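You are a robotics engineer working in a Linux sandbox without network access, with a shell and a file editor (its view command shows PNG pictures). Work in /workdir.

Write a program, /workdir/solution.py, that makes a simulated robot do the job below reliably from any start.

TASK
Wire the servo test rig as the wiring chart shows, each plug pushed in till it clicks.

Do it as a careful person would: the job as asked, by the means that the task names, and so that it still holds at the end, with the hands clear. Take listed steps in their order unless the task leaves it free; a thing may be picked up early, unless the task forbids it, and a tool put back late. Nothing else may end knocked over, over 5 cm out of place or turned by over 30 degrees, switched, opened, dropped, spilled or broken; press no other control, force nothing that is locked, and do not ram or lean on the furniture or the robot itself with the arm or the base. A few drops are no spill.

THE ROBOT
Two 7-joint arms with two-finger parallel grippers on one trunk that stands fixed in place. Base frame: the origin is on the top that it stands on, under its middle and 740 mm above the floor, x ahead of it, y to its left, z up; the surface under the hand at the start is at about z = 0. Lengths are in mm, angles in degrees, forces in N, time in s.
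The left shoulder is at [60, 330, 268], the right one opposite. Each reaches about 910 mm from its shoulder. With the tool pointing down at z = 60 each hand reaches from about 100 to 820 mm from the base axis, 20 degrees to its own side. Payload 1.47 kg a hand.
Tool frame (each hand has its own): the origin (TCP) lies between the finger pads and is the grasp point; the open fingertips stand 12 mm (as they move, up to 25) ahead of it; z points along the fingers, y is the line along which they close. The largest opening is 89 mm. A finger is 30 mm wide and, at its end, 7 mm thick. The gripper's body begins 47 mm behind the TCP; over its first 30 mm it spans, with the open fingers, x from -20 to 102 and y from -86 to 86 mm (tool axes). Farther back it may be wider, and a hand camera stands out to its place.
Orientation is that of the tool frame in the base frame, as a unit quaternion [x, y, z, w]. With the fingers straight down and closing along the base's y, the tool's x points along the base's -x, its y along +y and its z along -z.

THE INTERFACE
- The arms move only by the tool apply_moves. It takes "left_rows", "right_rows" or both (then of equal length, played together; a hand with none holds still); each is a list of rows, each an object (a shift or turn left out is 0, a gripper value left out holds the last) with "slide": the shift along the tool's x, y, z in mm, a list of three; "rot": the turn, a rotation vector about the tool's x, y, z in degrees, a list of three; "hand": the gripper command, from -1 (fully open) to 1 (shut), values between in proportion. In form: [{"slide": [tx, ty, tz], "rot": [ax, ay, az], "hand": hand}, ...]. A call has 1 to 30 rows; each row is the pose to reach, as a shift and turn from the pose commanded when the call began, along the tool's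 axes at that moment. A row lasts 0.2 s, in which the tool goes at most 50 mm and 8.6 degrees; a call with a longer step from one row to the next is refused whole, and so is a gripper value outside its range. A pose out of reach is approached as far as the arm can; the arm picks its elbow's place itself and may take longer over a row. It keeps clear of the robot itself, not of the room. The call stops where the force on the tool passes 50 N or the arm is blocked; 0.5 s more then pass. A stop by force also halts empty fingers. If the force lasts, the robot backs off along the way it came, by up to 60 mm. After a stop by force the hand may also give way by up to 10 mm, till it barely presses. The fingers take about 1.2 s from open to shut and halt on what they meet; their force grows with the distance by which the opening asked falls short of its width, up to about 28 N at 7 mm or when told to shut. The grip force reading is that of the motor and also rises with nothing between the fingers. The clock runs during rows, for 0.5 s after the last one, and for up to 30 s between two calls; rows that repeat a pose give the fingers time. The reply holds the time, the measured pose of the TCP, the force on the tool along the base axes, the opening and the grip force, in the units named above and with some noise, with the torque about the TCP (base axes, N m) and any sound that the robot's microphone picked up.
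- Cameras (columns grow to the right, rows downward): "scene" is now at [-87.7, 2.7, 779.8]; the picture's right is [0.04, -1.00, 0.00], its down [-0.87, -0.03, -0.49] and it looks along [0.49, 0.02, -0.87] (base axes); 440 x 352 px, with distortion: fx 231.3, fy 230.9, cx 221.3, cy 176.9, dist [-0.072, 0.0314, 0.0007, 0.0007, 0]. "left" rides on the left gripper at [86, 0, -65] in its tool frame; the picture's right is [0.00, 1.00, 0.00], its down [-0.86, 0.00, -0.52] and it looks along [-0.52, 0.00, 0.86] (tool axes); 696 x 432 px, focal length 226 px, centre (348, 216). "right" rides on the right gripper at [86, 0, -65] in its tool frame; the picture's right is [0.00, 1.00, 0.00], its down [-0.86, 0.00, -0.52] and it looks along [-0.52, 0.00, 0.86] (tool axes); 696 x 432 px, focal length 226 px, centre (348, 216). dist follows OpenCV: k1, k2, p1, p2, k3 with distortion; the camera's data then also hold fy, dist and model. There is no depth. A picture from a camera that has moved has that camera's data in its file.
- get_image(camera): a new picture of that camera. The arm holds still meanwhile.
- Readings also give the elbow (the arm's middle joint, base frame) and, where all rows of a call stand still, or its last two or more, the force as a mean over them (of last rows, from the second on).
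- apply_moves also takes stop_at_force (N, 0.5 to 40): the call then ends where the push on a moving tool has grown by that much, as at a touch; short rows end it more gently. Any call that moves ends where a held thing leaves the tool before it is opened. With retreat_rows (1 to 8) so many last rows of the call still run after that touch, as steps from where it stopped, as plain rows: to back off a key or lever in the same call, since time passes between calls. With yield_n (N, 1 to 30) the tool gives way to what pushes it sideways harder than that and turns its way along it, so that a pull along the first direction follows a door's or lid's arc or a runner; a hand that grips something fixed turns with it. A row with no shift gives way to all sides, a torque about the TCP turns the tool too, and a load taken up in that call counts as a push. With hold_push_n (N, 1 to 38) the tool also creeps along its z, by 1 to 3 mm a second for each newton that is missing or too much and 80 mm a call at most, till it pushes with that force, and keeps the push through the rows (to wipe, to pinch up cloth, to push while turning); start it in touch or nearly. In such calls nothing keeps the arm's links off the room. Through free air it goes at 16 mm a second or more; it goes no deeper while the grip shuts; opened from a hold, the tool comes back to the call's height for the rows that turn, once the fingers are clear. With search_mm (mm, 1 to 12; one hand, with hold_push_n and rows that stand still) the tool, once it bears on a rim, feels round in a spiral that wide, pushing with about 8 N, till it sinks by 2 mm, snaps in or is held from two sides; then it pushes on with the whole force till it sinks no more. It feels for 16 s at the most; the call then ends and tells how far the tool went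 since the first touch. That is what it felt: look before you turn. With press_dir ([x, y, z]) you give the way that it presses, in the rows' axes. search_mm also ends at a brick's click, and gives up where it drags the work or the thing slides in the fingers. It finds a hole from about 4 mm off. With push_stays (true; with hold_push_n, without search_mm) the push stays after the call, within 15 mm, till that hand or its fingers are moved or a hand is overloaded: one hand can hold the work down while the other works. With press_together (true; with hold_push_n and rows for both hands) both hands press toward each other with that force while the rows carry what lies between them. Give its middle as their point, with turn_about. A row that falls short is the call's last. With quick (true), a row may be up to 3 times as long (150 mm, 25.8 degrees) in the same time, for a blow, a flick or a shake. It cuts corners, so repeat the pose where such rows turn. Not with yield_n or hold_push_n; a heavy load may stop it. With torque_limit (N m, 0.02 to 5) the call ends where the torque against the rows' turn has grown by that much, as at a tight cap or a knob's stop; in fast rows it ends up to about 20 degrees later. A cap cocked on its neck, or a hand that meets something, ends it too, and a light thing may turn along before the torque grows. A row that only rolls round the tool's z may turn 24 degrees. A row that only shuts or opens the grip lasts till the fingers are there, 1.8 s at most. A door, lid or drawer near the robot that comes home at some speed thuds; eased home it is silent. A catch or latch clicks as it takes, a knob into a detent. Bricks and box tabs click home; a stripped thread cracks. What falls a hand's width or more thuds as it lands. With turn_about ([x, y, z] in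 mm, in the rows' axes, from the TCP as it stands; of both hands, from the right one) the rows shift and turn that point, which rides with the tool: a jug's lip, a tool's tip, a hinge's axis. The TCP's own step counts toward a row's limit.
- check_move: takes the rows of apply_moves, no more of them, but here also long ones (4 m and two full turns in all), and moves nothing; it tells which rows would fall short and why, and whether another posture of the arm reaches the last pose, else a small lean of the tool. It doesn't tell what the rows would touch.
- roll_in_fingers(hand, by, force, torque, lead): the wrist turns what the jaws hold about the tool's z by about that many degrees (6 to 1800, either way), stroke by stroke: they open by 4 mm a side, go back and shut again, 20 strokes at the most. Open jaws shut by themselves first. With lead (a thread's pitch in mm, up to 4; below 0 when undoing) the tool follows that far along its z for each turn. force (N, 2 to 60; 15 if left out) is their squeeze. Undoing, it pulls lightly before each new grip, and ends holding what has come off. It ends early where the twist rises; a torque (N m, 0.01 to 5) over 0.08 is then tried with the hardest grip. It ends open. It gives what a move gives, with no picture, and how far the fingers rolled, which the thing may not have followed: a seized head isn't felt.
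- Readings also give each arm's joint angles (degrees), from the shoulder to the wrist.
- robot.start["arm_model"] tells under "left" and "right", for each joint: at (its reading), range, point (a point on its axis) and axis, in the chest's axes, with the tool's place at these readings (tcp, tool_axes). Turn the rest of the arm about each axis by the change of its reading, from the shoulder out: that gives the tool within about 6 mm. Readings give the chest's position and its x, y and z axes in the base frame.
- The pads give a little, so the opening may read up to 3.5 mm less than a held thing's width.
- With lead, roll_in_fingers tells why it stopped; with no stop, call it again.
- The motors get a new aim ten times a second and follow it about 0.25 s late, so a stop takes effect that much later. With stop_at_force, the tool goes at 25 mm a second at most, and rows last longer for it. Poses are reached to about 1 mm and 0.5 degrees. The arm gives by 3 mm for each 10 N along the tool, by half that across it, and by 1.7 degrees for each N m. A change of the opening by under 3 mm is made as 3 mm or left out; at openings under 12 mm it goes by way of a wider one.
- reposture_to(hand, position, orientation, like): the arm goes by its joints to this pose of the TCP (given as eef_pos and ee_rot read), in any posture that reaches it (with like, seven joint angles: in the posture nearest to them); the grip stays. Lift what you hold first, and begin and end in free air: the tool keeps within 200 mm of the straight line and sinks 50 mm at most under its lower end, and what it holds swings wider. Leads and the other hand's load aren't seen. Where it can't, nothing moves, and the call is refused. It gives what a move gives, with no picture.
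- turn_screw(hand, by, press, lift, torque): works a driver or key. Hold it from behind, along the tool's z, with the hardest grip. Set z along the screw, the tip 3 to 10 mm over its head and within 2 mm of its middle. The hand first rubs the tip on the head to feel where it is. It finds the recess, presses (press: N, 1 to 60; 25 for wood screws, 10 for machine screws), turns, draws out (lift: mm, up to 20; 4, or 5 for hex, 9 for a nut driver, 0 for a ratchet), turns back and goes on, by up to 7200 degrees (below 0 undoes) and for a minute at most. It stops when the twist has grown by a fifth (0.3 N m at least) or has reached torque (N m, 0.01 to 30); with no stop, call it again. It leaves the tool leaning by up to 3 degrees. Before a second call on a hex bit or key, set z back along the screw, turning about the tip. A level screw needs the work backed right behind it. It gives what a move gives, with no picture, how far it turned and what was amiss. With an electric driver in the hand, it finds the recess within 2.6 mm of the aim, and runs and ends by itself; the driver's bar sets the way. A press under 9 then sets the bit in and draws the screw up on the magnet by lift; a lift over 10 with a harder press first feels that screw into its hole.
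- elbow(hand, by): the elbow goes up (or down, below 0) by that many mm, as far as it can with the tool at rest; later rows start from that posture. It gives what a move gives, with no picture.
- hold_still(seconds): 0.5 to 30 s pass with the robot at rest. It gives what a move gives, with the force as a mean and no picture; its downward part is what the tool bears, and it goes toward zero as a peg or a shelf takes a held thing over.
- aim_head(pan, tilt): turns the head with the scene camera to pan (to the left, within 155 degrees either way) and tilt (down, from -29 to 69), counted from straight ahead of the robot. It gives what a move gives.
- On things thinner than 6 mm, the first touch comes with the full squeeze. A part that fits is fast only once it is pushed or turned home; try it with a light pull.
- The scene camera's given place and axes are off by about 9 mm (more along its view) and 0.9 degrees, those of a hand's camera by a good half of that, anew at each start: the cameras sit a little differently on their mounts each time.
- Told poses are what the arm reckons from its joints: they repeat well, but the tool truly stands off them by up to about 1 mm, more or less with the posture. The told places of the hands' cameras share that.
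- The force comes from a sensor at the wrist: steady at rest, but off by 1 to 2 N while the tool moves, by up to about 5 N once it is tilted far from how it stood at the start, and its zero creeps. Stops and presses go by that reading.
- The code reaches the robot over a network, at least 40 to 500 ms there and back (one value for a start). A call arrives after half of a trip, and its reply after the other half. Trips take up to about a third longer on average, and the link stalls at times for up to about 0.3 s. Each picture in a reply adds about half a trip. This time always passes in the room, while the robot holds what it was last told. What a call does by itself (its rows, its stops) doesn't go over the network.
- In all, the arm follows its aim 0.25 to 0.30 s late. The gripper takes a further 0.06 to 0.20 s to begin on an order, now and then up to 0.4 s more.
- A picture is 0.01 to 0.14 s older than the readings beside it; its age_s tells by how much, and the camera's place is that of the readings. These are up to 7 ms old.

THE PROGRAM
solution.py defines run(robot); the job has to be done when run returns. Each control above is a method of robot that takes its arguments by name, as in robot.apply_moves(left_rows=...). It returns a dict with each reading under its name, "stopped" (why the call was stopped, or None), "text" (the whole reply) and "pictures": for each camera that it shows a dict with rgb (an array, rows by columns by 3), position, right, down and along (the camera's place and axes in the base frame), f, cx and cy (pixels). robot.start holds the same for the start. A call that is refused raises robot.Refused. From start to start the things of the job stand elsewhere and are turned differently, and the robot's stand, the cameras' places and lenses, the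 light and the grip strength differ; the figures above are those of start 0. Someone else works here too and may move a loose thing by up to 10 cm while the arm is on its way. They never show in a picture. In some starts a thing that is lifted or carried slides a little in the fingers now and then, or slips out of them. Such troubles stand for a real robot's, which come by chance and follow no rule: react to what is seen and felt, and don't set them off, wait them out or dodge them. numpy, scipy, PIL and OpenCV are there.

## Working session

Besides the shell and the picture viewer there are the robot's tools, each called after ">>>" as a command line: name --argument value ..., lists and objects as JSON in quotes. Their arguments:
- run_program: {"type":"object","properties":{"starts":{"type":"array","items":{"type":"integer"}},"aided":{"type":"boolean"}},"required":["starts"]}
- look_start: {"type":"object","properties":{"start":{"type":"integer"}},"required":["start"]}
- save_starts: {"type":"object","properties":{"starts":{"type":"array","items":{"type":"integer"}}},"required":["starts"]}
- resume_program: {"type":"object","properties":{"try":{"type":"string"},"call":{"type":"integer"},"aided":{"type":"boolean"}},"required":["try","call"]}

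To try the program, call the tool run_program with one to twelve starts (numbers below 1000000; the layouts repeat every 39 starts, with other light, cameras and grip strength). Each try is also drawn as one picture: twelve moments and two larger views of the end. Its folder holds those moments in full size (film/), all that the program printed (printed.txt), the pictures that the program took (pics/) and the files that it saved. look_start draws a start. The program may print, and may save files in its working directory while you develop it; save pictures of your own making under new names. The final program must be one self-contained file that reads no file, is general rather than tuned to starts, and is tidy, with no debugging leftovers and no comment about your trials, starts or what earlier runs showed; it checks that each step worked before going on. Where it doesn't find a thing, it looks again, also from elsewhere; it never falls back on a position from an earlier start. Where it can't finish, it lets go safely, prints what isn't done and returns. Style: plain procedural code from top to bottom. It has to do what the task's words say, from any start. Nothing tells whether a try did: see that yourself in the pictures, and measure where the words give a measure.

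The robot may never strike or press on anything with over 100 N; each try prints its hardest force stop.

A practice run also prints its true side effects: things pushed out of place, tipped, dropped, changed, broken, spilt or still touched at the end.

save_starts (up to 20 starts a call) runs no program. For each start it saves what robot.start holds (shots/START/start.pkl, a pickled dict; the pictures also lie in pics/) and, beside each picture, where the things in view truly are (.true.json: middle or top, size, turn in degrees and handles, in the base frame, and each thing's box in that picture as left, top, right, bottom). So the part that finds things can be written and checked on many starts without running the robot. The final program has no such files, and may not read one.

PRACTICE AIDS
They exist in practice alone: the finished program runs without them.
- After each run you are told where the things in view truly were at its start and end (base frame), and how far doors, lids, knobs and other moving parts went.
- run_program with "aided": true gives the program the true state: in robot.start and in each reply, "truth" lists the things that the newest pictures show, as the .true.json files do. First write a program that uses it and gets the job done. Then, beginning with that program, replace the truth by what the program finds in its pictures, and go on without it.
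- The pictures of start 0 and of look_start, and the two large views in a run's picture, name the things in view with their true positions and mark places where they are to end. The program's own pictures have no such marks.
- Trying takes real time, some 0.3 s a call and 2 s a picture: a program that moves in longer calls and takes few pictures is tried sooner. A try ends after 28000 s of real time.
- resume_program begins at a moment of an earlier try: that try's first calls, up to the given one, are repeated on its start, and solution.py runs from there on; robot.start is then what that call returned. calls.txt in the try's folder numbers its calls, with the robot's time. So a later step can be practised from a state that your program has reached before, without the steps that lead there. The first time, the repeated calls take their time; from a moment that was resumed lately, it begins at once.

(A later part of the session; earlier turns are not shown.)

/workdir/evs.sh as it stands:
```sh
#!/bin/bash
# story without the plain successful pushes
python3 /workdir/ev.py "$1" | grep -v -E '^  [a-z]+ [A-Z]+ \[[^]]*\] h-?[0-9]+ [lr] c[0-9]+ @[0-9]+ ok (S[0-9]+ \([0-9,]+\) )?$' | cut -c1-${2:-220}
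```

>>> run_program --starts '[3033,3034,3035,3036,3037,3038,3039,3040,3041,3042,3067,3070]'

```text
start 3033: the program ran to its end; ended at 1026 s after 485 calls; force stops 0; side effects: none; picture: runs/068_start3033/film.png
truly, at the start (base frame, mm): power lead middle [284.0, 37.0, 3.0]; power plug middle [391.0, 32.0, 7.0], turned -111.0 degrees; power plug middle [360.0, -35.0, 7.0], turned -113.0 degrees; bus lead middle [238.0, 162.0, 3.0]; bus plug middle [352.0, 178.0, 7.0], turned -95.0 degrees; bus plug middle [322.0, 134.0, 7.0], turned -81.0 degrees; camera lead middle [266.0, -303.0, 3.0]; camera plug middle [360.0, -253.0, 7.0], turned -84.0 degrees; camera plug middle [369.0, -332.0, 7.0], turned -84.0 degrees; power lead middle [281.0, 255.0, 3.0]; power plug middle [374.0, 309.0, 7.0], turned -82.0 degrees; power plug middle [385.0, 230.0, 7.0], turned -82.0 degrees; bus lead middle [291.0, -100.0, 3.0]; bus plug middle [399.0, -84.0, 7.0], turned -103.0 degrees; bus plug middle [381.0, -161.0, 7.0], turned -103.0 degrees; wiring chart middle [627.0, -4.0, 133.0], turned -91.0 degrees
truly, at the end (base frame, mm): power lead middle [332.0, 111.0, 19.0]; power plug middle [429.0, 146.0, 36.0], turned -90.0 degrees; power plug middle [429.0, 73.0, 36.0], turned -90.0 degrees; bus lead middle [334.0, -96.0, 20.0]; bus plug middle [430.0, -27.0, 36.0], turned -90.0 degrees; camera lead middle [334.0, -39.0, 18.0]; camera plug middle [428.0, 23.0, 36.0], turned -90.0 degrees; camera plug middle [429.0, -101.0, 36.0], turned -90.0 degrees; power lead middle [332.0, 235.0, 19.0]; power plug middle [429.0, 278.0, 36.0], turned -90.0 degrees; power plug middle [429.0, 194.0, 36.0], turned -90.0 degrees; bus lead middle [332.0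, -248.0, 19.0]; bus plug middle [430.0, -285.0, 36.0], turned -90.0 degrees; spare wheel middle [360.0, -770.0, 13.0], turned 40.0 degrees; spare wheel middle [450.0, -800.0, 13.0], turned 0.0 degrees; boxed servo middle [555.0, -705.0, 23.0], turned -95.0 degrees
All ten plugs have clicked home.

start 3034: the program ran to its end; ended at 933 s after 495 calls; force stops 0; side effects: none; picture: runs/068_start3034/film.png
truly, at the start (base frame, mm): power lead middle [275.0, -23.0, 3.0]; power plug middle [360.0, 41.0, 7.0], turned -75.0 degrees; power plug middle [381.0, -36.0, 7.0], turned -75.0 degrees; bus lead middle [221.0, 134.0, 3.0]; bus plug middle [326.0, 162.0, 7.0], turned -97.0 degrees; bus plug middle [316.0, 82.0, 7.0], turned -97.0 degrees; camera lead middle [208.0, -229.0, 3.0]; camera plug middle [310.0, -196.0, 7.0], turned -94.0 degrees; camera plug middle [304.0, -276.0, 7.0], turned -94.0 degrees; power lead middle [294.0, 212.0, 3.0]; power plug middle [387.0, 255.0, 7.0], turned -82.0 degrees; power plug middle [398.0, 175.0, 7.0], turned -82.0 degrees; bus lead middle [295.0, -142.0, 3.0]; bus plug middle [398.0, -120.0, 7.0], turned -96.0 degrees; bus plug middle [390.0, -200.0, 7.0], turned -96.0 degrees; wiring chart middle [630.0, 16.0, 133.0], turned -89.0 degrees
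truly, at the end (base frame, mm): power lead middle [332.0, 110.0, 19.0]; power plug middle [429.0, 146.0, 36.0], turned -90.0 degrees; power plug middle [429.0, 73.0, 36.0], turned -90.0 degrees; bus lead middle [334.0, -97.0, 21.0]; bus plug middle [430.0, -27.0, 36.0], turned -90.0 degrees; bus plug middle [430.0, -168.0, 36.0], turned -90.0 degrees; camera lead middle [333.0, -39.0, 18.0]; camera plug middle [428.0, 23.0, 36.0], turned -90.0 degrees; camera plug middle [429.0, -101.0, 36.0], turned -90.0 degrees; power lead middle [332.0, 246.0, 19.0]; power plug middle [429.0, 278.0, 36.0], turned -90.0 degrees; power plug middle [429.0, 194.0, 36.0], turned -90.0 degrees; bus lead middle [332.0, -240.0, 19.0]; bus plug middle [430.0, -212.0, 36.0], turned -90.0 degrees; bus plug middle [430.0, -285.0, 36.0], turned -90.0 degrees; spare wheel middle [360.0, -770.0, 13.0], turned 40.0 degrees
All ten plugs have clicked home.

start 3035: the program ran to its end; ended at 1007 s after 484 calls; force stops 0; side effects: none; picture: runs/068_start3035/film.png
truly, at the start (base frame, mm): power lead middle [288.0, 76.0, 4.0]; power plug middle [388.0, 124.0, 7.0], turned -93.0 degrees; power plug middle [384.0, 44.0, 7.0], turned -93.0 degrees; bus lead middle [283.0, 129.0, 3.0]; bus plug middle [384.0, 170.0, 7.0], turned -90.0 degrees; bus plug middle [385.0, 90.0, 7.0], turned -90.0 degrees; camera lead middle [266.0, -355.0, 3.0]; camera plug middle [327.0, -268.0, 7.0], turned -57.0 degrees; camera plug middle [371.0, -335.0, 7.0], turned -57.0 degrees; power lead middle [206.0, 182.0, 4.0]; power plug middle [310.0, 204.0, 7.0], turned -101.0 degrees; power plug middle [296.0, 125.0, 8.0], turned -101.0 degrees; bus lead middle [231.0, -154.0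, 3.0]; bus plug middle [328.0, -104.0, 7.0], turned -84.0 degrees; bus plug middle [336.0, -183.0, 7.0], turned -84.0 degrees; wiring chart middle [625.0, 0.0, 133.0], turned -90.0 degrees
truly, at the end (base frame, mm): power lead middle [333.0, 96.0, 20.0]; power plug middle [429.0, 146.0, 36.0], turned -90.0 degrees; power plug middle [429.0, 73.0, 36.0], turned -90.0 degrees; bus lead middle [334.0, -98.0, 20.0]; bus plug middle [430.0, -27.0, 36.0], turned -90.0 degrees; bus plug middle [430.0, -168.0, 36.0], turned -90.0 degrees; camera lead middle [333.0, -39.0, 18.0]; camera plug middle [429.0, 23.0, 36.0], turned -90.0 degrees; camera plug middle [429.0, -101.0, 36.0], turned -90.0 degrees; power lead middle [332.0, 237.0, 18.0]; power plug middle [429.0, 278.0, 36.0], turned -90.0 degrees; power plug middle [429.0, 194.0, 35.0], turned -90.0 degrees; bus lead middle [332.0, -248.0, 19.0]; bus plug middle [430.0, -212.0, 36.0], turned -90.0 degrees; bus plug middle [430.0, -285.0, 36.0], turned -90.0 degrees; spare wheel middle [360.0, -770.0, 13.0], turned 40.0 degrees
All ten plugs have clicked home.

start 3036: the program ran to its end; ended at 853 s after 523 calls; force stops 0; side effects: none; picture: runs/068_start3036/film.png
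truly, at the start (base frame, mm): power lead middle [285.0, -25.0, 3.0]; power plug middle [372.0, 36.0, 7.0], turned -77.0 degrees; power plug middle [390.0, -42.0, 7.0], turned -77.0 degrees; bus lead middle [244.0, 115.0, 3.0]; bus plug middle [339.0, 168.0, 7.0], turned -82.0 degrees; bus plug middle [349.0, 89.0, 7.0], turned -82.0 degrees; camera lead middle [205.0, -158.0, 4.0]; camera plug middle [305.0, -119.0, 7.0], turned -91.0 degrees; camera plug middle [303.0, -200.0, 7.0], turned -91.0 degrees; power lead middle [253.0, 220.0, 3.0]; power plug middle [328.0, 296.0, 7.0], turned -67.0 degrees; power plug middle [359.0, 222.0, 7.0], turned -67.0 degrees; bus lead middle [264.0, -120.0, 3.0]; bus plug middle [365.0, -82.0, 7.0], turned -91.0 degrees; bus plug middle [363.0, -162.0, 7.0], turned -91.0 degrees; wiring chart middle [625.0, 0.0, 133.0], turned -90.0 degrees
truly, at the end (base frame, mm): power lead middle [332.0, 110.0, 19.0]; power plug middle [429.0, 146.0, 36.0], turned -90.0 degrees; power plug middle [429.0, 73.0, 36.0], turned -90.0 degrees; bus lead middle [334.0, -97.0, 21.0]; bus plug middle [430.0, -27.0, 36.0], turned -90.0 degrees; bus plug middle [430.0, -168.0, 36.0], turned -90.0 degrees; camera lead middle [334.0, -39.0, 18.0]; camera plug middle [429.0, 23.0, 36.0], turned -90.0 degrees; camera plug middle [429.0, -101.0, 36.0], turned -90.0 degrees; power lead middle [332.0, 237.0, 19.0]; power plug middle [429.0, 278.0, 36.0], turned -90.0 degrees; power plug middle [429.0, 194.0, 36.0], turned -90.0 degrees; bus lead middle [332.0, -248.0, 20.0]; bus plug middle [430.0, -212.0, 36.0], turned -90.0 degrees; bus plug middle [430.0, -285.0, 36.0], turned -90.0 degrees; spare wheel middle [360.0, -770.0, 13.0], turned 40.0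 degrees
All ten plugs have clicked home.

start 3037: the program ran to its end; ended at 879 s after 497 calls; force stops 0; side effects: none; picture: runs/068_start3037/film.png
truly, at the start (base frame, mm): power lead middle [269.0, -9.0, 3.0]; power plug middle [368.0, 33.0, 7.0], turned -89.0 degrees; power plug middle [369.0, -47.0, 7.0], turned -89.0 degrees; bus lead middle [262.0, 112.0, 3.0]; bus plug middle [350.0, 175.0, 7.0], turned -76.0 degrees; bus plug middle [369.0, 97.0, 7.0], turned -76.0 degrees; camera lead middle [194.0, -168.0, 3.0]; camera plug middle [295.0, -134.0, 7.0], turned -94.0 degrees; camera plug middle [290.0, -214.0, 7.0], turned -94.0 degrees; power lead middle [292.0, 278.0, 3.0]; power plug middle [383.0, 333.0, 7.0], turned -81.0 degrees; power plug middle [396.0, 254.0, 7.0], turned -81.0 degrees; bus lead middle [192.0, -44.0, 4.0]; bus plug middle [286.0, 10.0, 7.0], turned -80.0 degrees; bus plug middle [297.0, -68.0, 7.0], turned -83.0 degrees; wiring chart middle [615.0, -6.0, 133.0], turned -90.0 degrees
truly, at the end (base frame, mm): power lead middle [332.0, 110.0, 19.0]; power plug middle [429.0, 146.0, 36.0], turned -90.0 degrees; power plug middle [429.0, 73.0, 36.0], turned -90.0 degrees; bus lead middle [334.0, -97.0, 21.0]; bus plug middle [430.0, -27.0, 36.0], turned -90.0 degrees; bus plug middle [430.0, -168.0, 36.0], turned -90.0 degrees; camera lead middle [333.0, -39.0, 18.0]; camera plug middle [428.0, 23.0, 36.0], turned -90.0 degrees; camera plug middle [429.0, -101.0, 36.0], turned -90.0 degrees; power lead middle [332.0, 236.0, 19.0]; power plug middle [429.0, 278.0, 36.0], turned -90.0 degrees; power plug middle [429.0, 194.0, 36.0], turned -90.0 degrees; bus lead middle [332.0, -248.0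, 19.0]; bus plug middle [430.0, -212.0, 36.0], turned -89.0 degrees; bus plug middle [430.0, -285.0, 36.0], turned -90.0 degrees; spare wheel middle [360.0, -770.0, 13.0], turned 40.0 degrees
All ten plugs have clicked home.

start 3038: the program ran to its end; ended at 865 s after 506 calls; force stops 0; side effects: none; picture: runs/068_start3038/film.png
truly, at the start (base frame, mm): power lead middle [298.0, 1.0, 3.0]; power plug middle [397.0, 42.0, 7.0], turned -89.0 degrees; power plug middle [398.0, -38.0, 7.0], turned -89.0 degrees; bus lead middle [252.0, 120.0, 3.0]; bus plug middle [343.0, 180.0, 7.0], turned -78.0 degrees; bus plug middle [359.0, 101.0, 7.0], turned -78.0 degrees; camera lead middle [284.0, -274.0, 3.0]; camera plug middle [383.0, -234.0, 7.0], turned -90.0 degrees; camera plug middle [383.0, -314.0, 7.0], turned -90.0 degrees; power lead middle [254.0, 320.0, 3.0]; power plug middle [360.0, 309.0, 7.0], turned -118.0 degrees; power plug middle [323.0, 238.0, 7.0], turned -118.0 degrees; bus lead middle [251.0, -156.0, 3.0]; bus plug middle [343.0, -98.0, 7.0], turned -79.0 degrees; bus plug middle [357.0, -176.0, 7.0], turned -79.0 degrees; wiring chart middle [615.0, 5.0, 133.0], turned -90.0 degrees
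truly, at the end (base frame, mm): power lead middle [332.0, 110.0, 19.0]; power plug middle [429.0, 146.0, 36.0], turned -90.0 degrees; power plug middle [429.0, 73.0, 36.0], turned -90.0 degrees; bus lead middle [334.0, -97.0, 20.0]; bus plug middle [430.0, -27.0, 36.0], turned -90.0 degrees; bus plug middle [431.0, -168.0, 36.0], turned -90.0 degrees; camera lead middle [334.0, -39.0, 18.0]; camera plug middle [429.0, 23.0, 36.0], turned -90.0 degrees; camera plug middle [429.0, -101.0, 36.0], turned -90.0 degrees; power lead middle [332.0, 236.0, 19.0]; power plug middle [429.0, 278.0, 36.0], turned -90.0 degrees; power plug middle [429.0, 194.0, 37.0], turned -90.0 degrees; bus lead middle [332.0, -248.0, 19.0]; bus plug middle [430.0, -212.0, 36.0], turned -90.0 degrees; bus plug middle [430.0, -285.0, 36.0], turned -90.0 degrees; spare wheel middle [360.0, -770.0, 13.0], turned 40.0 degrees
All ten plugs have clicked home.

start 3039: the program ran to its end; ended at 1643 s after 902 calls; force stops 0; side effects: none; picture: runs/068_start3039/film.png
truly, at the start (base frame, mm): power lead middle [229.0, 39.0, 3.0]; power plug middle [340.0, 57.0, 7.0], turned -93.0 degrees; power plug middle [314.0, 6.0, 7.0], turned -86.0 degrees; bus lead middle [283.0, 146.0, 4.0]; bus plug middle [391.0, 170.0, 7.0], turned -94.0 degrees; bus plug middle [375.0, 96.0, 7.0], turned -97.0 degrees; camera lead middle [283.0, -275.0, 3.0]; camera plug middle [373.0, -218.0, 7.0], turned -80.0 degrees; camera plug middle [387.0, -297.0, 7.0], turned -80.0 degrees; power lead middle [290.0, 202.0, 4.0]; power plug middle [349.0, 291.0, 7.0], turned -57.0 degrees; power plug middle [394.0, 225.0, 7.0], turned -56.0 degrees; bus lead middle [253.0, -81.0, 3.0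]; bus plug middle [361.0, -116.0, 7.0], turned -125.0 degrees; bus plug middle [305.0, -166.0, 7.0], turned -125.0 degrees; wiring chart middle [629.0, -13.0, 133.0], turned -91.0 degrees
truly, at the end (base frame, mm): power lead middle [229.0, 40.0, 3.0]; power plug middle [340.0, 58.0, 7.0], turned -96.0 degrees; power plug middle [314.0, 5.0, 7.0], turned -84.0 degrees; bus lead middle [294.0, -486.0, 3.0]; bus plug middle [401.0, -453.0, 7.0], turned -102.0 degrees; bus plug middle [380.0, -567.0, 7.0], turned -107.0 degrees; camera lead middle [283.0, -275.0, 3.0]; camera plug middle [373.0, -218.0, 7.0], turned -80.0 degrees; camera plug middle [387.0, -297.0, 7.0], turned -80.0 degrees; power lead middle [236.0, 410.0, 4.0]; power plug middle [317.0, 387.0, 7.0], turned -122.0 degrees; power plug middle [340.0, 404.0, 8.0], turned -97.0 degrees; bus lead middle [311.0, -614.0, 3.0]; bus plug middle [419.0, -585.0, 7.0], turned -96.0 degrees; bus plug middle [404.0, -654.0, 7.0], turned -87.0 degrees; spare wheel middle [360.0, -770.0, 13.0], turned 40.0 degrees
Stopped: no plug goes into battery OUT or stop IN
Not plugged: battery OUT, stop IN, stop OUT, controller POWER, controller CAMERA, controller BUS, camera USB, shoulder IN, shoulder OUT, elbow IN

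start 3040: the program ran to its end; ended at 840 s after 491 calls; force stops 0; side effects: none; picture: runs/068_start3040/film.png
truly, at the start (base frame, mm): power lead middle [267.0, -26.0, 3.0]; power plug middle [349.0, 32.0, 7.0], turned -69.0 degrees; power plug middle [377.0, -43.0, 7.0], turned -69.0 degrees; bus lead middle [253.0, 196.0, 3.0]; bus plug middle [359.0, 173.0, 7.0], turned -124.0 degrees; bus plug middle [315.0, 107.0, 7.0], turned -124.0 degrees; camera lead middle [257.0, -324.0, 3.0]; camera plug middle [315.0, -234.0, 7.0], turned -55.0 degrees; camera plug middle [361.0, -299.0, 7.0], turned -55.0 degrees; power lead middle [293.0, 297.0, 3.0]; power plug middle [397.0, 323.0, 7.0], turned -98.0 degrees; power plug middle [386.0, 243.0, 7.0], turned -98.0 degrees; bus lead middle [208.0, -155.0, 3.0]; bus plug middle [279.0, -73.0, 7.0], turned -63.0 degrees; bus plug middle [315.0, -144.0, 7.0], turned -63.0 degrees; wiring chart middle [625.0, 0.0, 133.0], turned -90.0 degrees
truly, at the end (base frame, mm): power lead middle [333.0, 125.0, 19.0]; power plug middle [429.0, 146.0, 36.0], turned -90.0 degrees; power plug middle [429.0, 73.0, 36.0], turned -91.0 degrees; bus lead middle [334.0, -97.0, 21.0]; bus plug middle [430.0, -27.0, 36.0], turned -90.0 degrees; bus plug middle [430.0, -168.0, 36.0], turned -90.0 degrees; camera lead middle [334.0, -39.0, 18.0]; camera plug middle [429.0, 23.0, 36.0], turned -90.0 degrees; camera plug middle [429.0, -101.0, 36.0], turned -90.0 degrees; power lead middle [332.0, 236.0, 19.0]; power plug middle [429.0, 278.0, 36.0], turned -90.0 degrees; power plug middle [429.0, 194.0, 36.0], turned -91.0 degrees; bus lead middle [331.0, -251.0, 20.0]; bus plug middle [430.0, -212.0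, 36.0], turned -90.0 degrees; bus plug middle [430.0, -285.0, 36.0], turned -90.0 degrees; spare wheel middle [360.0, -770.0, 13.0], turned 40.0 degrees
All ten plugs have clicked home.

start 3041: the program ran to its end; ended at 1223 s after 683 calls; force stops 0; side effects: none; picture: runs/068_start3041/film.png
truly, at the start (base frame, mm): power lead middle [250.0, -23.0, 3.0]; power plug middle [345.0, 27.0, 7.0], turned -84.0 degrees; power plug middle [353.0, -53.0, 7.0], turned -84.0 degrees; bus lead middle [282.0, 142.0, 3.0]; bus plug middle [389.0, 158.0, 7.0], turned -103.0 degrees; bus plug middle [371.0, 80.0, 7.0], turned -103.0 degrees; camera lead middle [180.0, -186.0, 3.0]; camera plug middle [269.0, -127.0, 7.0], turned -79.0 degrees; camera plug middle [285.0, -206.0, 7.0], turned -79.0 degrees; power lead middle [266.0, 343.0, 3.0]; power plug middle [373.0, 341.0, 7.0], turned -113.0 degrees; power plug middle [341.0, 268.0, 7.0], turned -113.0 degrees; bus lead middle [296.0, -135.0, 3.0]; bus plug middle [400.0, -104.0, 7.0], turned -95.0 degrees; bus plug middle [393.0, -184.0, 7.0], turned -95.0 degrees; wiring chart middle [625.0, 0.0, 133.0], turned -90.0 degrees
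truly, at the end (base frame, mm): power lead middle [332.0, 110.0, 19.0]; power plug middle [429.0, 146.0, 36.0], turned -90.0 degrees; power plug middle [429.0, 73.0, 36.0], turned -90.0 degrees; bus lead middle [334.0, -97.0, 21.0]; bus plug middle [430.0, -27.0, 36.0], turned -90.0 degrees; bus plug middle [430.0, -168.0, 36.0], turned -90.0 degrees; camera lead middle [333.0, -39.0, 18.0]; camera plug middle [428.0, 23.0, 36.0], turned -90.0 degrees; camera plug middle [428.0, -101.0, 36.0], turned -90.0 degrees; power lead middle [332.0, 236.0, 19.0]; power plug middle [429.0, 278.0, 36.0], turned -90.0 degrees; power plug middle [429.0, 194.0, 36.0], turned -90.0 degrees; bus lead middle [332.0, -248.0, 24.0]; bus plug middle [430.0, -285.0, 36.0], turned 90.0 degrees; bus plug middle [430.0, -212.0, 36.0], turned 90.0 degrees; spare wheel middle [360.0, -770.0, 13.0], turned 40.0 degrees
No click yet at camera USB.
All ten plugs have clicked home.

start 3042: the program ran to its end; ended at 1129 s after 539 calls; force stops 0; side effects: none; picture: runs/068_start3042/film.png
truly, at the start (base frame, mm): power lead middle [257.0, 71.0, 3.0]; power plug middle [363.0, 88.0, 7.0], turned -103.0 degrees; power plug middle [345.0, 10.0, 7.0], turned -103.0 degrees; bus lead middle [233.0, 224.0, 4.0]; bus plug middle [343.0, 212.0, 8.0], turned -119.0 degrees; bus plug middle [301.0, 143.0, 7.0], turned -117.0 degrees; camera lead middle [216.0, -237.0, 3.0]; camera plug middle [291.0, -160.0, 7.0], turned -66.0 degrees; camera plug middle [323.0, -234.0, 7.0], turned -66.0 degrees; power lead middle [228.0, 240.0, 5.0]; power plug middle [262.0, 333.0, 7.0], turned -50.0 degrees; power plug middle [344.0, 275.0, 7.0], turned -60.0 degrees; bus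 lead middle [290.0, -72.0, 3.0]; bus plug middle [394.0, -42.0, 7.0], turned -96.0 degrees; bus plug middle [387.0, -122.0, 7.0], turned -96.0 degrees; wiring chart middle [625.0, 50.0, 133.0], turned -90.0 degrees
truly, at the end (base frame, mm): power lead middle [332.0, 160.0, 19.0]; power plug middle [429.0, 196.0, 36.0], turned -90.0 degrees; power plug middle [429.0, 123.0, 36.0], turned -90.0 degrees; bus lead middle [335.0, -46.0, 20.0]; bus plug middle [430.0, 23.0, 36.0], turned -90.0 degrees; bus plug middle [430.0, -118.0, 36.0], turned -90.0 degrees; camera lead middle [333.0, 11.0, 18.0]; camera plug middle [429.0, 73.0, 36.0], turned -90.0 degrees; camera plug middle [429.0, -51.0, 36.0], turned -90.0 degrees; power lead middle [332.0, 286.0, 20.0]; power plug middle [428.0, 328.0, 37.0], turned -90.0 degrees; power plug middle [429.0, 244.0, 36.0], turned -90.0 degrees; bus lead middle [332.0, -198.0, 19.0]; bus plug middle [430.0, -162.0, 36.0], turned -90.0 degrees; bus plug middle [430.0, -235.0, 36.0], turned -90.0 degrees; spare wheel middle [360.0, -720.0, 13.0], turned 40.0 degrees
No click yet at battery OUT.
All ten plugs have clicked home.

start 3067: the program ran to its end; ended at 973 s after 533 calls; force stops 0; side effects: none; picture: runs/068_start3067/film.png
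truly, at the start (base frame, mm): power lead middle [241.0, 31.0, 3.0]; power plug middle [348.0, 30.0, 7.0], turned -113.0 degrees; power plug middle [317.0, -44.0, 7.0], turned -113.0 degrees; bus lead middle [256.0, 139.0, 3.0]; bus plug middle [357.0, 179.0, 7.0], turned -90.0 degrees; bus plug middle [357.0, 99.0, 7.0], turned -90.0 degrees; camera lead middle [244.0, -198.0, 4.0]; camera plug middle [346.0, -229.0, 7.0], turned -126.0 degrees; camera plug middle [297.0, -291.0, 7.0], turned -131.0 degrees; power lead middle [288.0, 240.0, 3.0]; power plug middle [356.0, 322.0, 7.0], turned -62.0 degrees; power plug middle [394.0, 252.0, 7.0], turned -62.0 degrees; bus lead middle [232.0, -137.0, 4.0]; bus plug middle [329.0, -91.0, 7.0], turned -85.0 degrees; bus plug middle [336.0, -169.0, 7.0], turned -88.0 degrees; wiring chart middle [626.0, -5.0, 133.0], turned -92.0 degrees
truly, at the end (base frame, mm): power lead middle [332.0, 110.0, 19.0]; power plug middle [429.0, 146.0, 36.0], turned -90.0 degrees; power plug middle [429.0, 73.0, 36.0], turned -90.0 degrees; bus lead middle [334.0, -97.0, 21.0]; bus plug middle [430.0, -27.0, 36.0], turned -90.0 degrees; bus plug middle [430.0, -168.0, 36.0], turned -90.0 degrees; camera lead middle [334.0, -38.0, 22.0]; camera plug middle [429.0, -101.0, 36.0], turned 90.0 degrees; camera plug middle [428.0, 23.0, 36.0], turned 90.0 degrees; power lead middle [332.0, 236.0, 19.0]; power plug middle [429.0, 278.0, 36.0], turned -90.0 degrees; power plug middle [429.0, 194.0, 36.0], turned -91.0 degrees; bus lead middle [332.0, -249.0, 18.0]; bus plug middle [430.0, -212.0, 36.0], turned -89.0 degrees; bus plug middle [430.0, -285.0, 36.0], turned -90.0 degrees; spare wheel middle [360.0, -770.0, 13.0], turned 40.0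 degrees
All ten plugs have clicked home.

start 3070: the program ran to its end; ended at 984 s after 487 calls; force stops 0; side effects: none; picture: runs/068_start3070/film.png
truly, at the start (base frame, mm): power lead middle [242.0, 10.0, 3.0]; power plug middle [345.0, 37.0, 7.0], turned -97.0 degrees; power plug middle [335.0, -42.0, 7.0], turned -97.0 degrees; bus lead middle [267.0, 134.0, 3.0]; bus plug middle [371.0, 163.0, 7.0], turned -97.0 degrees; bus plug middle [362.0, 83.0, 7.0], turned -97.0 degrees; camera lead middle [268.0, -216.0, 4.0]; camera plug middle [376.0, -220.0, 8.0], turned -110.0 degrees; camera plug middle [342.0, -291.0, 7.0], turned -115.0 degrees; power lead middle [214.0, 237.0, 3.0]; power plug middle [311.0, 283.0, 7.0], turned -87.0 degrees; power plug middle [315.0, 203.0, 7.0], turned -87.0 degrees; bus lead middle [288.0, -156.0, 4.0]; bus plug middle [375.0, -86.0, 7.0], turned -70.0 degrees; bus plug middle [391.0, -159.0, 7.0], turned -69.0 degrees; wiring chart middle [625.0, 0.0, 133.0], turned -90.0 degrees
truly, at the end (base frame, mm): power lead middle [332.0, 110.0, 19.0]; power plug middle [429.0, 146.0, 36.0], turned -90.0 degrees; power plug middle [429.0, 73.0, 36.0], turned -90.0 degrees; bus lead middle [334.0, -97.0, 21.0]; bus plug middle [430.0, -27.0, 36.0], turned -90.0 degrees; bus plug middle [430.0, -168.0, 36.0], turned -90.0 degrees; camera lead middle [333.0, -39.0, 18.0]; camera plug middle [428.0, 23.0, 36.0], turned -90.0 degrees; camera plug middle [429.0, -101.0, 36.0], turned -90.0 degrees; power lead middle [332.0, 236.0, 19.0]; power plug middle [429.0, 278.0, 36.0], turned -90.0 degrees; power plug middle [429.0, 194.0, 36.0], turned -90.0 degrees; bus lead middle [332.0, -245.0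, 19.0]; bus plug middle [430.0, -212.0, 36.0], turned -90.0 degrees; bus plug middle [430.0, -285.0, 36.0], turned -90.0 degrees; spare wheel middle [360.0, -770.0, 13.0], turned 40.0 degrees
All ten plugs have clicked home.
```

```bash
cd /workdir; ./evs.sh '068_*' 330; grep -E '^[a-z#]' runs/068_start3039/log.txt | cut -c1-140 | head -120
```

```text
== 068_start3033
S19 (5,3) 
  pinch yellow 53 right 0 [231 -89] -107 [ 247 -616] -95 @24 S26 (5,3) 
  pinch yellow 47 right 8 [181 137] -233 [ 214 -490] -255 @31 S33 (5,7) 
  ## All ten plugs have clicked home.
== 068_start3034
S19 (5,12) 
  pinch yellow 53 right 0 [ 234 -137] -93 [ 248 -615] -95 @24 S26 (5,5) 
  pinch yellow 50 right 2 [160 128] -262 [ 195 -500] -250 @31 S33 (5,5) 
  ## All ten plugs have clicked home.
== 068_start3035
S19 (5,8) 
  pinch yellow 53 right 0 [ 172 -164] -84 [ 248 -615] -95 @24 ELBOW#104 ELBOW#105 S26 (5,19) 
  pinch yellow 44 right -9 [243 165] -142 [ 196 -485] -108 @31 S33 (5,18) 
  ## All ten plugs have clicked home.
== 068_start3036
S19 (5,6) 
  pinch yellow 50 right 6 [ 212 -149] -48 [ 223 -622] -80 @24 S26 (5,7) 
  pinch yellow 53 right 0 [185 102] -263 [ 247 -480] -275 @31 S33 (5,2) 
  pinch red 10 left -29 [355 -4] -34 [322 66] 0 @50 gaps1.0,None@52 
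  ## All ten plugs have clicked home.
== 068_start3037
S19 (5,5) 
  pinch yellow 53 right 0 [133 -57] -80 [ 248 -615] -95 @24 S26 (5,5) 
  pinch yellow 53 right 0 [204 94] -77 [ 248 -480] -95 @31 S33 (5,5) 
  ## All ten plugs have clicked home.
== 068_start3038
S19 (5,15) 
  pinch yellow 53 right 0 [ 192 -172] -78 [ 247 -615] -95 @24 S26 (5,17) 
  pinch yellow 53 right 0 [194 104] -259 [ 247 -480] -275 @31 S33 (5,16) 
  pinch red 10 left -29 [363 -3] -33 [323 65] 0 @50 gaps0.0,None@52 
  ## All ten plugs have clicked home.
== 068_start3039
S19 (5,10) 
  pinch yellow 53 right 0 [207 -42] -142 [ 248 -614] -95 @24 S26 (5,10) 
  pinch yellow 53 right 2 [220 146] -94 [ 240 -482] -90 @31 close 1.14 [ 3.5 -0.2 3. ] S33 (4,8) S39 (4,6) 
  pinch red -108 left 14 [172 181] 14 [140 150] -60 @44 gapsNone,None@46 S47 (4,7) S53 (4,6) 
  pinch red -75 left -1 [339 92] -46 [184 168] 82 @58 close 0.46 [3.3 3.1 3. ] gapsNone,None@60 S61 (4,7) S67 (5,28) 
  pinch red 5 left -7 [339 106] 252 [236 403] 208 @72 close 1.31 [ 2.7 -0.8 3. ] gapsNone,None@74 S75 (4,8) S81 (4,6) 
  pinch red -68 left -8 [202 460] 56 [155 165] 75 @86 close 0.2 [ -3.8 -80.1 21. ] gapsNone,None@88 S89 (4,8) S95 (4,6) 
  stop IN [316 388] h-28 l c99 @100 
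   !#459 follow<glide<lower<grasp l 313.4 390.4 38.8 yaw -31 F0.3 -0.1 0.9 ['stopped in row 3 (left hand): the force on the tool changed by as much as was asked'] gapsNone,None@102 S103 (4,7) S109 (4,6) 
  battery OUT [340 405] h-11 l c94 @114 
   !#520 follow<glide<lower<grasp l 335.9 405.2 38.6 yaw -7 F-0.3 0.2 1.8 ['stopped in row 3 (left hand): the force on the tool changed by as much as was asked'] gapsNone,None@116 S117 (4,8) S123 (4,6) 
  pinch red -102 left -11 [214 471] 233 [229 418] 198 @128 close 0.0 [0. 0. 3.] gapsNone,None@130 S131 (4,7) S137 (4,6) 
  pinch red -103 left -8 [203 461] 57 [155 165] 75 @142 close 0.19 [ -3.9 -80.2 21. ] gapsNone,None@144 S145 (4,8) S151 (4,6) 
  pull_out [316. 388.] stop IN 2 left 
   !#699 follow<glide<lower<grasp l 312.7 390.3 38.8 yaw -30 F0.0 -0.2 2.3 ['stopped in row 3 (left hand): the force on the tool changed by as much as was asked'] 
  pull_out [339. 405.] stop IN 12 left 
   !#709 follow<glide<lower<grasp l 336.4 404.3 38.9 yaw -5 F0.4 0.1 1.2 ['stopped in row 3 (left hand): the force on the tool changed by as much as was asked'] gapsNone,None@159 S160 (4,7) S166 (4,6) 
  pinch red -72 left 7 [213 439] 175 [159 158] 102 @171 close 0.72 [ -3.6 -58. 15. ] ELBOW#770 
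   !#771 follow<glide<lower<pinch_at l 211.3 381.0 73.1 yaw 174 F0.0 0.3 0.0 ['left hand out of reach, approached as far as the arm can: row 1 (row 1: joint 2, 4 at its end (1 is at the shoulder); short by 16.0 mm and 0.0 degre ELBOW#772 ELBOW#773 gapsNone,None@173 S174 (4,7) S180 (4,6) 
  pinch red -109 left -14 [220 486] 237 [223 430] 190 @185 close 0.0 [0. 0. 3.] gapsNone,None@187 S188 (4,7) S194 (4,6) 
  pinch red -207 left -7 [203 455] 53 [159 164] 78 @199 close 0.21 [ -3.8 -79.9 21. ] gapsNone,None@201 
  ## Stopped: no plug goes into battery OUT or stop IN 
  ## Not plugged: battery OUT, stop IN, stop OUT, controller POWER, controller CAMERA, controller BUS,
== 068_start3040
S19 (5,5) 
  pinch yellow 48 right -7 [ 152 -152] -100 [ 222 -602] -112 @24 ELBOW#104 ELBOW#105 S26 (5,11) 
  pinch yellow 32 right 13 [215 170] -214 [ 168 -504] -232 @31 S33 (5,15) 
  controller BUS [ 298 -538] h-51 r c165 @68 
   !#373 follow<glide<lower<grasp r 295.1 -535.3 30.9 yaw -53 F-1.2 -0.1 1.3 ['stopped in row 4 (right hand): the force on the tool changed by as much as was asked'] ok 
  ## All ten plugs have clicked home.
== 068_start3041
S19 (5,20) 
  pinch yellow 48 right 7 [ 245 -163] -49 [ 219 -623] -78 @24 S26 (4,10) S32 (4,12) 
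  pinch yellow 53 right 0 [222 155] -108 [ 248 -480] -95 @37 S39 (4,23) S45 (4,18) 
  battery OUT [377 334] h28 l c22 @52 ok S55 (3,25) S61 (3,17) 
  controller POWER [358 -43] h-49 l c27 @68 ok S71 (2,24) S77 (2,17) 
  camera USB [ 296 -189] h-76 r c82 @84 push#427[2.3,0.2,0.2] 
  depth 0 rise -4 ok S87 (1,24) S93 (1,17) 
  shoulder IN [ 308 -247] h-72 r c70 @100 ok S103 (0,0) S109 (0,0) 
  pinch yellow -73 right 0 [ 228 -582] -131 [ 248 -570] -285 @114 gapsNone,None@116 S117 (1,16) 
  ## All ten plugs have clicked home.
== 068_start3042
S19 (5,18) 
  pinch yellow 53 right 0 [230 -68] -99 [ 247 -565] -95 @24 S26 (5,18) 
  pinch yellow -39 left -16 [246 264] 151 [141 -40] 225 @31 S33 (5,8) 
  pinch yellow 53 right 0 [ 122 -108] -58 [ 247 -430] -95 @38 S40 (5,3) 
  battery OUT [262 334] h43 l c127 @45 push#229[0.2,-1.6,1.3] 
  depth 0 rise -4 ok 
  ## All ten plugs have clicked home.
== 068_start3067
S19 (5,9) 
  pinch yellow 53 right -1 [ 172 -140] -93 [ 245 -613] -98 @24 S26 (5,5) 
  pinch yellow 53 right 0 [196 135] -272 [ 249 -495] -265 @31 S33 (5,4) 
  pinch black 42 right -7 [ 291 -384] 11 [ 161 -142] -112 @58 gapsNone,None@60 S61 (3,3) 
  ## All ten plugs have clicked home.
== 068_start3070
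S19 (5,10) 
  pinch yellow 50 right 6 [ 249 -201] -32 [ 225 -622] -80 @24 S26 (5,11) 
  pinch yellow 53 right 0 [206 140] -101 [ 250 -480] -95 @31 S33 (5,15) 
  ## All ten plugs have clicked home.
survey {'red': [6, 3], 'yellow': [3, 10], 'black': [2]}
free left -29 [ 188.0385223  -104.32603627] -5
free right 38 [ 248.0087436  -614.32953877] -5
pinch yellow 53 right 0 [207. -42.] -142 [ 248. -614.] -95
close 1.08 [ 1.  -1.3  3. ]
survey {'red': [6, 3], 'yellow': [3, 10], 'black': [2]}
free left -15 [ 188.0385223  -104.32603627] -5
free right 38 [ 248.01662617 -479.329539  ] -5
pinch yellow 53 right 2 [220. 146.] -94 [ 240. -482.] -90
close 1.14 [ 3.5 -0.2  3. ]
survey {'red': [3], 'yellow': [2, 8], 'black': [2]}
survey {'red': [4], 'yellow': [2, 6], 'black': [2]}
free left 30 [188.05428744 165.67396327] -5
free right 19 [188.0534116  150.67396329] -5
pinch red -108 left 14 [172. 181.] 14 [140. 150.] -60
close 1.35 [-0.4  1.5  3. ]
gaps {'battery OUT': None, 'stop IN': None}
survey {'red': [3], 'yellow': [2, 7], 'black': [2]}
survey {'red': [3], 'yellow': [6, 2], 'black': [2]}
free left 30 [188.05428744 165.67396327] -5
free right 18 [188.0534116  150.67396329] -5
pinch red -75 left -1 [339.  92.] -46 [184. 168.] 82
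close 0.46 [3.3 3.1 3. ]
gaps {'battery OUT': None, 'stop IN': None}
survey {'red': [3], 'yellow': [2, 7], 'black': [3]}
survey {'red': [28, 3], 'yellow': [6, 2], 'black': [2]}
free left 4 [248.06654912 375.67045955] -45
free right -9 [188.0534116  150.67396329] -5
pinch red 5 left -7 [339. 106.] 252 [236. 403.] 208
close 1.31 [ 2.7 -0.8  3. ]
gaps {'battery OUT': None, 'stop IN': None}
survey {'red': [3], 'yellow': [3, 8], 'black': [2]}
survey {'red': [3], 'yellow': [6, 2], 'black': [2]}
free left 33 [188.05370355 155.67396329] 5
free right 31 [188.05370355 155.67396329] -5
pinch red -68 left -8 [202. 460.] 56 [155. 165.] 75
close 0.2 [ -3.8 -80.1  21. ]
gaps {'battery OUT': None, 'stop IN': None}
survey {'red': [3], 'yellow': [2, 8], 'black': [2]}
survey {'red': [3], 'yellow': [6, 2], 'black': [2]}
plug_in stop IN [316. 388.] -28 0 left clear 99.37876760820114
gaps {'battery OUT': None, 'stop IN': None}
survey {'red': [3], 'yellow': [2, 7], 'black': [2]}
survey {'red': [3], 'yellow': [6, 2], 'black': [2]}
plug_in battery OUT [340. 405.] -11 0 left clear 94.04477084346138
gaps {'battery OUT': None, 'stop IN': None}
survey {'red': [3], 'yellow': [2, 8], 'black': [2]}
survey {'red': [3], 'yellow': [2, 6], 'black': [2]}
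free left 4 [248.06654912 375.67045955] -45
free right -8 [188.0534116  150.67396329] -5
pinch red -102 left -11 [214. 471.] 233 [229. 418.] 198
close 0.0 [0. 0. 3.]
gaps {'battery OUT': None, 'stop IN': None}
survey {'red': [3], 'yellow': [3, 7], 'black': [2]}
survey {'red': [3], 'yellow': [6, 2], 'black': [2]}
free left 33 [188.05370355 155.67396329] 5
free right 31 [188.05370355 155.67396329] -5
pinch red -103 left -8 [203. 461.] 57 [155. 165.] 75
close 0.19 [ -3.9 -80.2  21. ]
gaps {'battery OUT': None, 'stop IN': None}
survey {'red': [3], 'yellow': [3, 8], 'black': [2]}
survey {'red': [3], 'yellow': [6, 2], 'black': [2]}
pull_out [316. 388.] stop IN 2 left
pull_out [339. 405.] stop IN 12 left
gaps {'battery OUT': None, 'stop IN': None}
survey {'red': [3], 'yellow': [2, 7], 'black': [2]}
survey {'red': [4], 'yellow': [6, 2], 'black': [2]}
free left 30 [188.05428744 165.67396327] -5
free right 18 [188.0534116  150.67396329] -5
pinch red -72 left 7 [213. 439.] 175 [159. 158.] 102
close 0.72 [ -3.6 -58.   15. ]
gaps {'battery OUT': None, 'stop IN': None}
survey {'red': [3], 'yellow': [3, 7], 'black': [2]}
survey {'red': [3], 'yellow': [6, 2], 'black': [2]}
free left 4 [248.06654912 375.67045955] -45
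free right -9 [188.0534116  150.67396329] -5
pinch red -109 left -14 [220. 486.] 237 [223. 430.] 190
close 0.0 [0. 0. 3.]
gaps {'battery OUT': None, 'stop IN': None}
survey {'red': [3], 'yellow': [2, 7], 'black': [2]}
survey {'red': [4], 'yellow': [6, 2], 'black': [2]}
free left 33 [188.05370355 155.67396329] 5
free right 31 [188.05370355 155.67396329] -5
pinch red -207 left -7 [203. 455.] 53 [159. 164.] 78
close 0.21 [ -3.8 -79.9  21. ]
gaps {'battery OUT': None, 'stop IN': None}
## Stopped: no plug goes into battery OUT or stop IN
## Not plugged: battery OUT, stop IN, stop OUT, controller POWER, controller CAMERA, controller BUS, camera USB, shoulder IN, shoulder OUT, 
```

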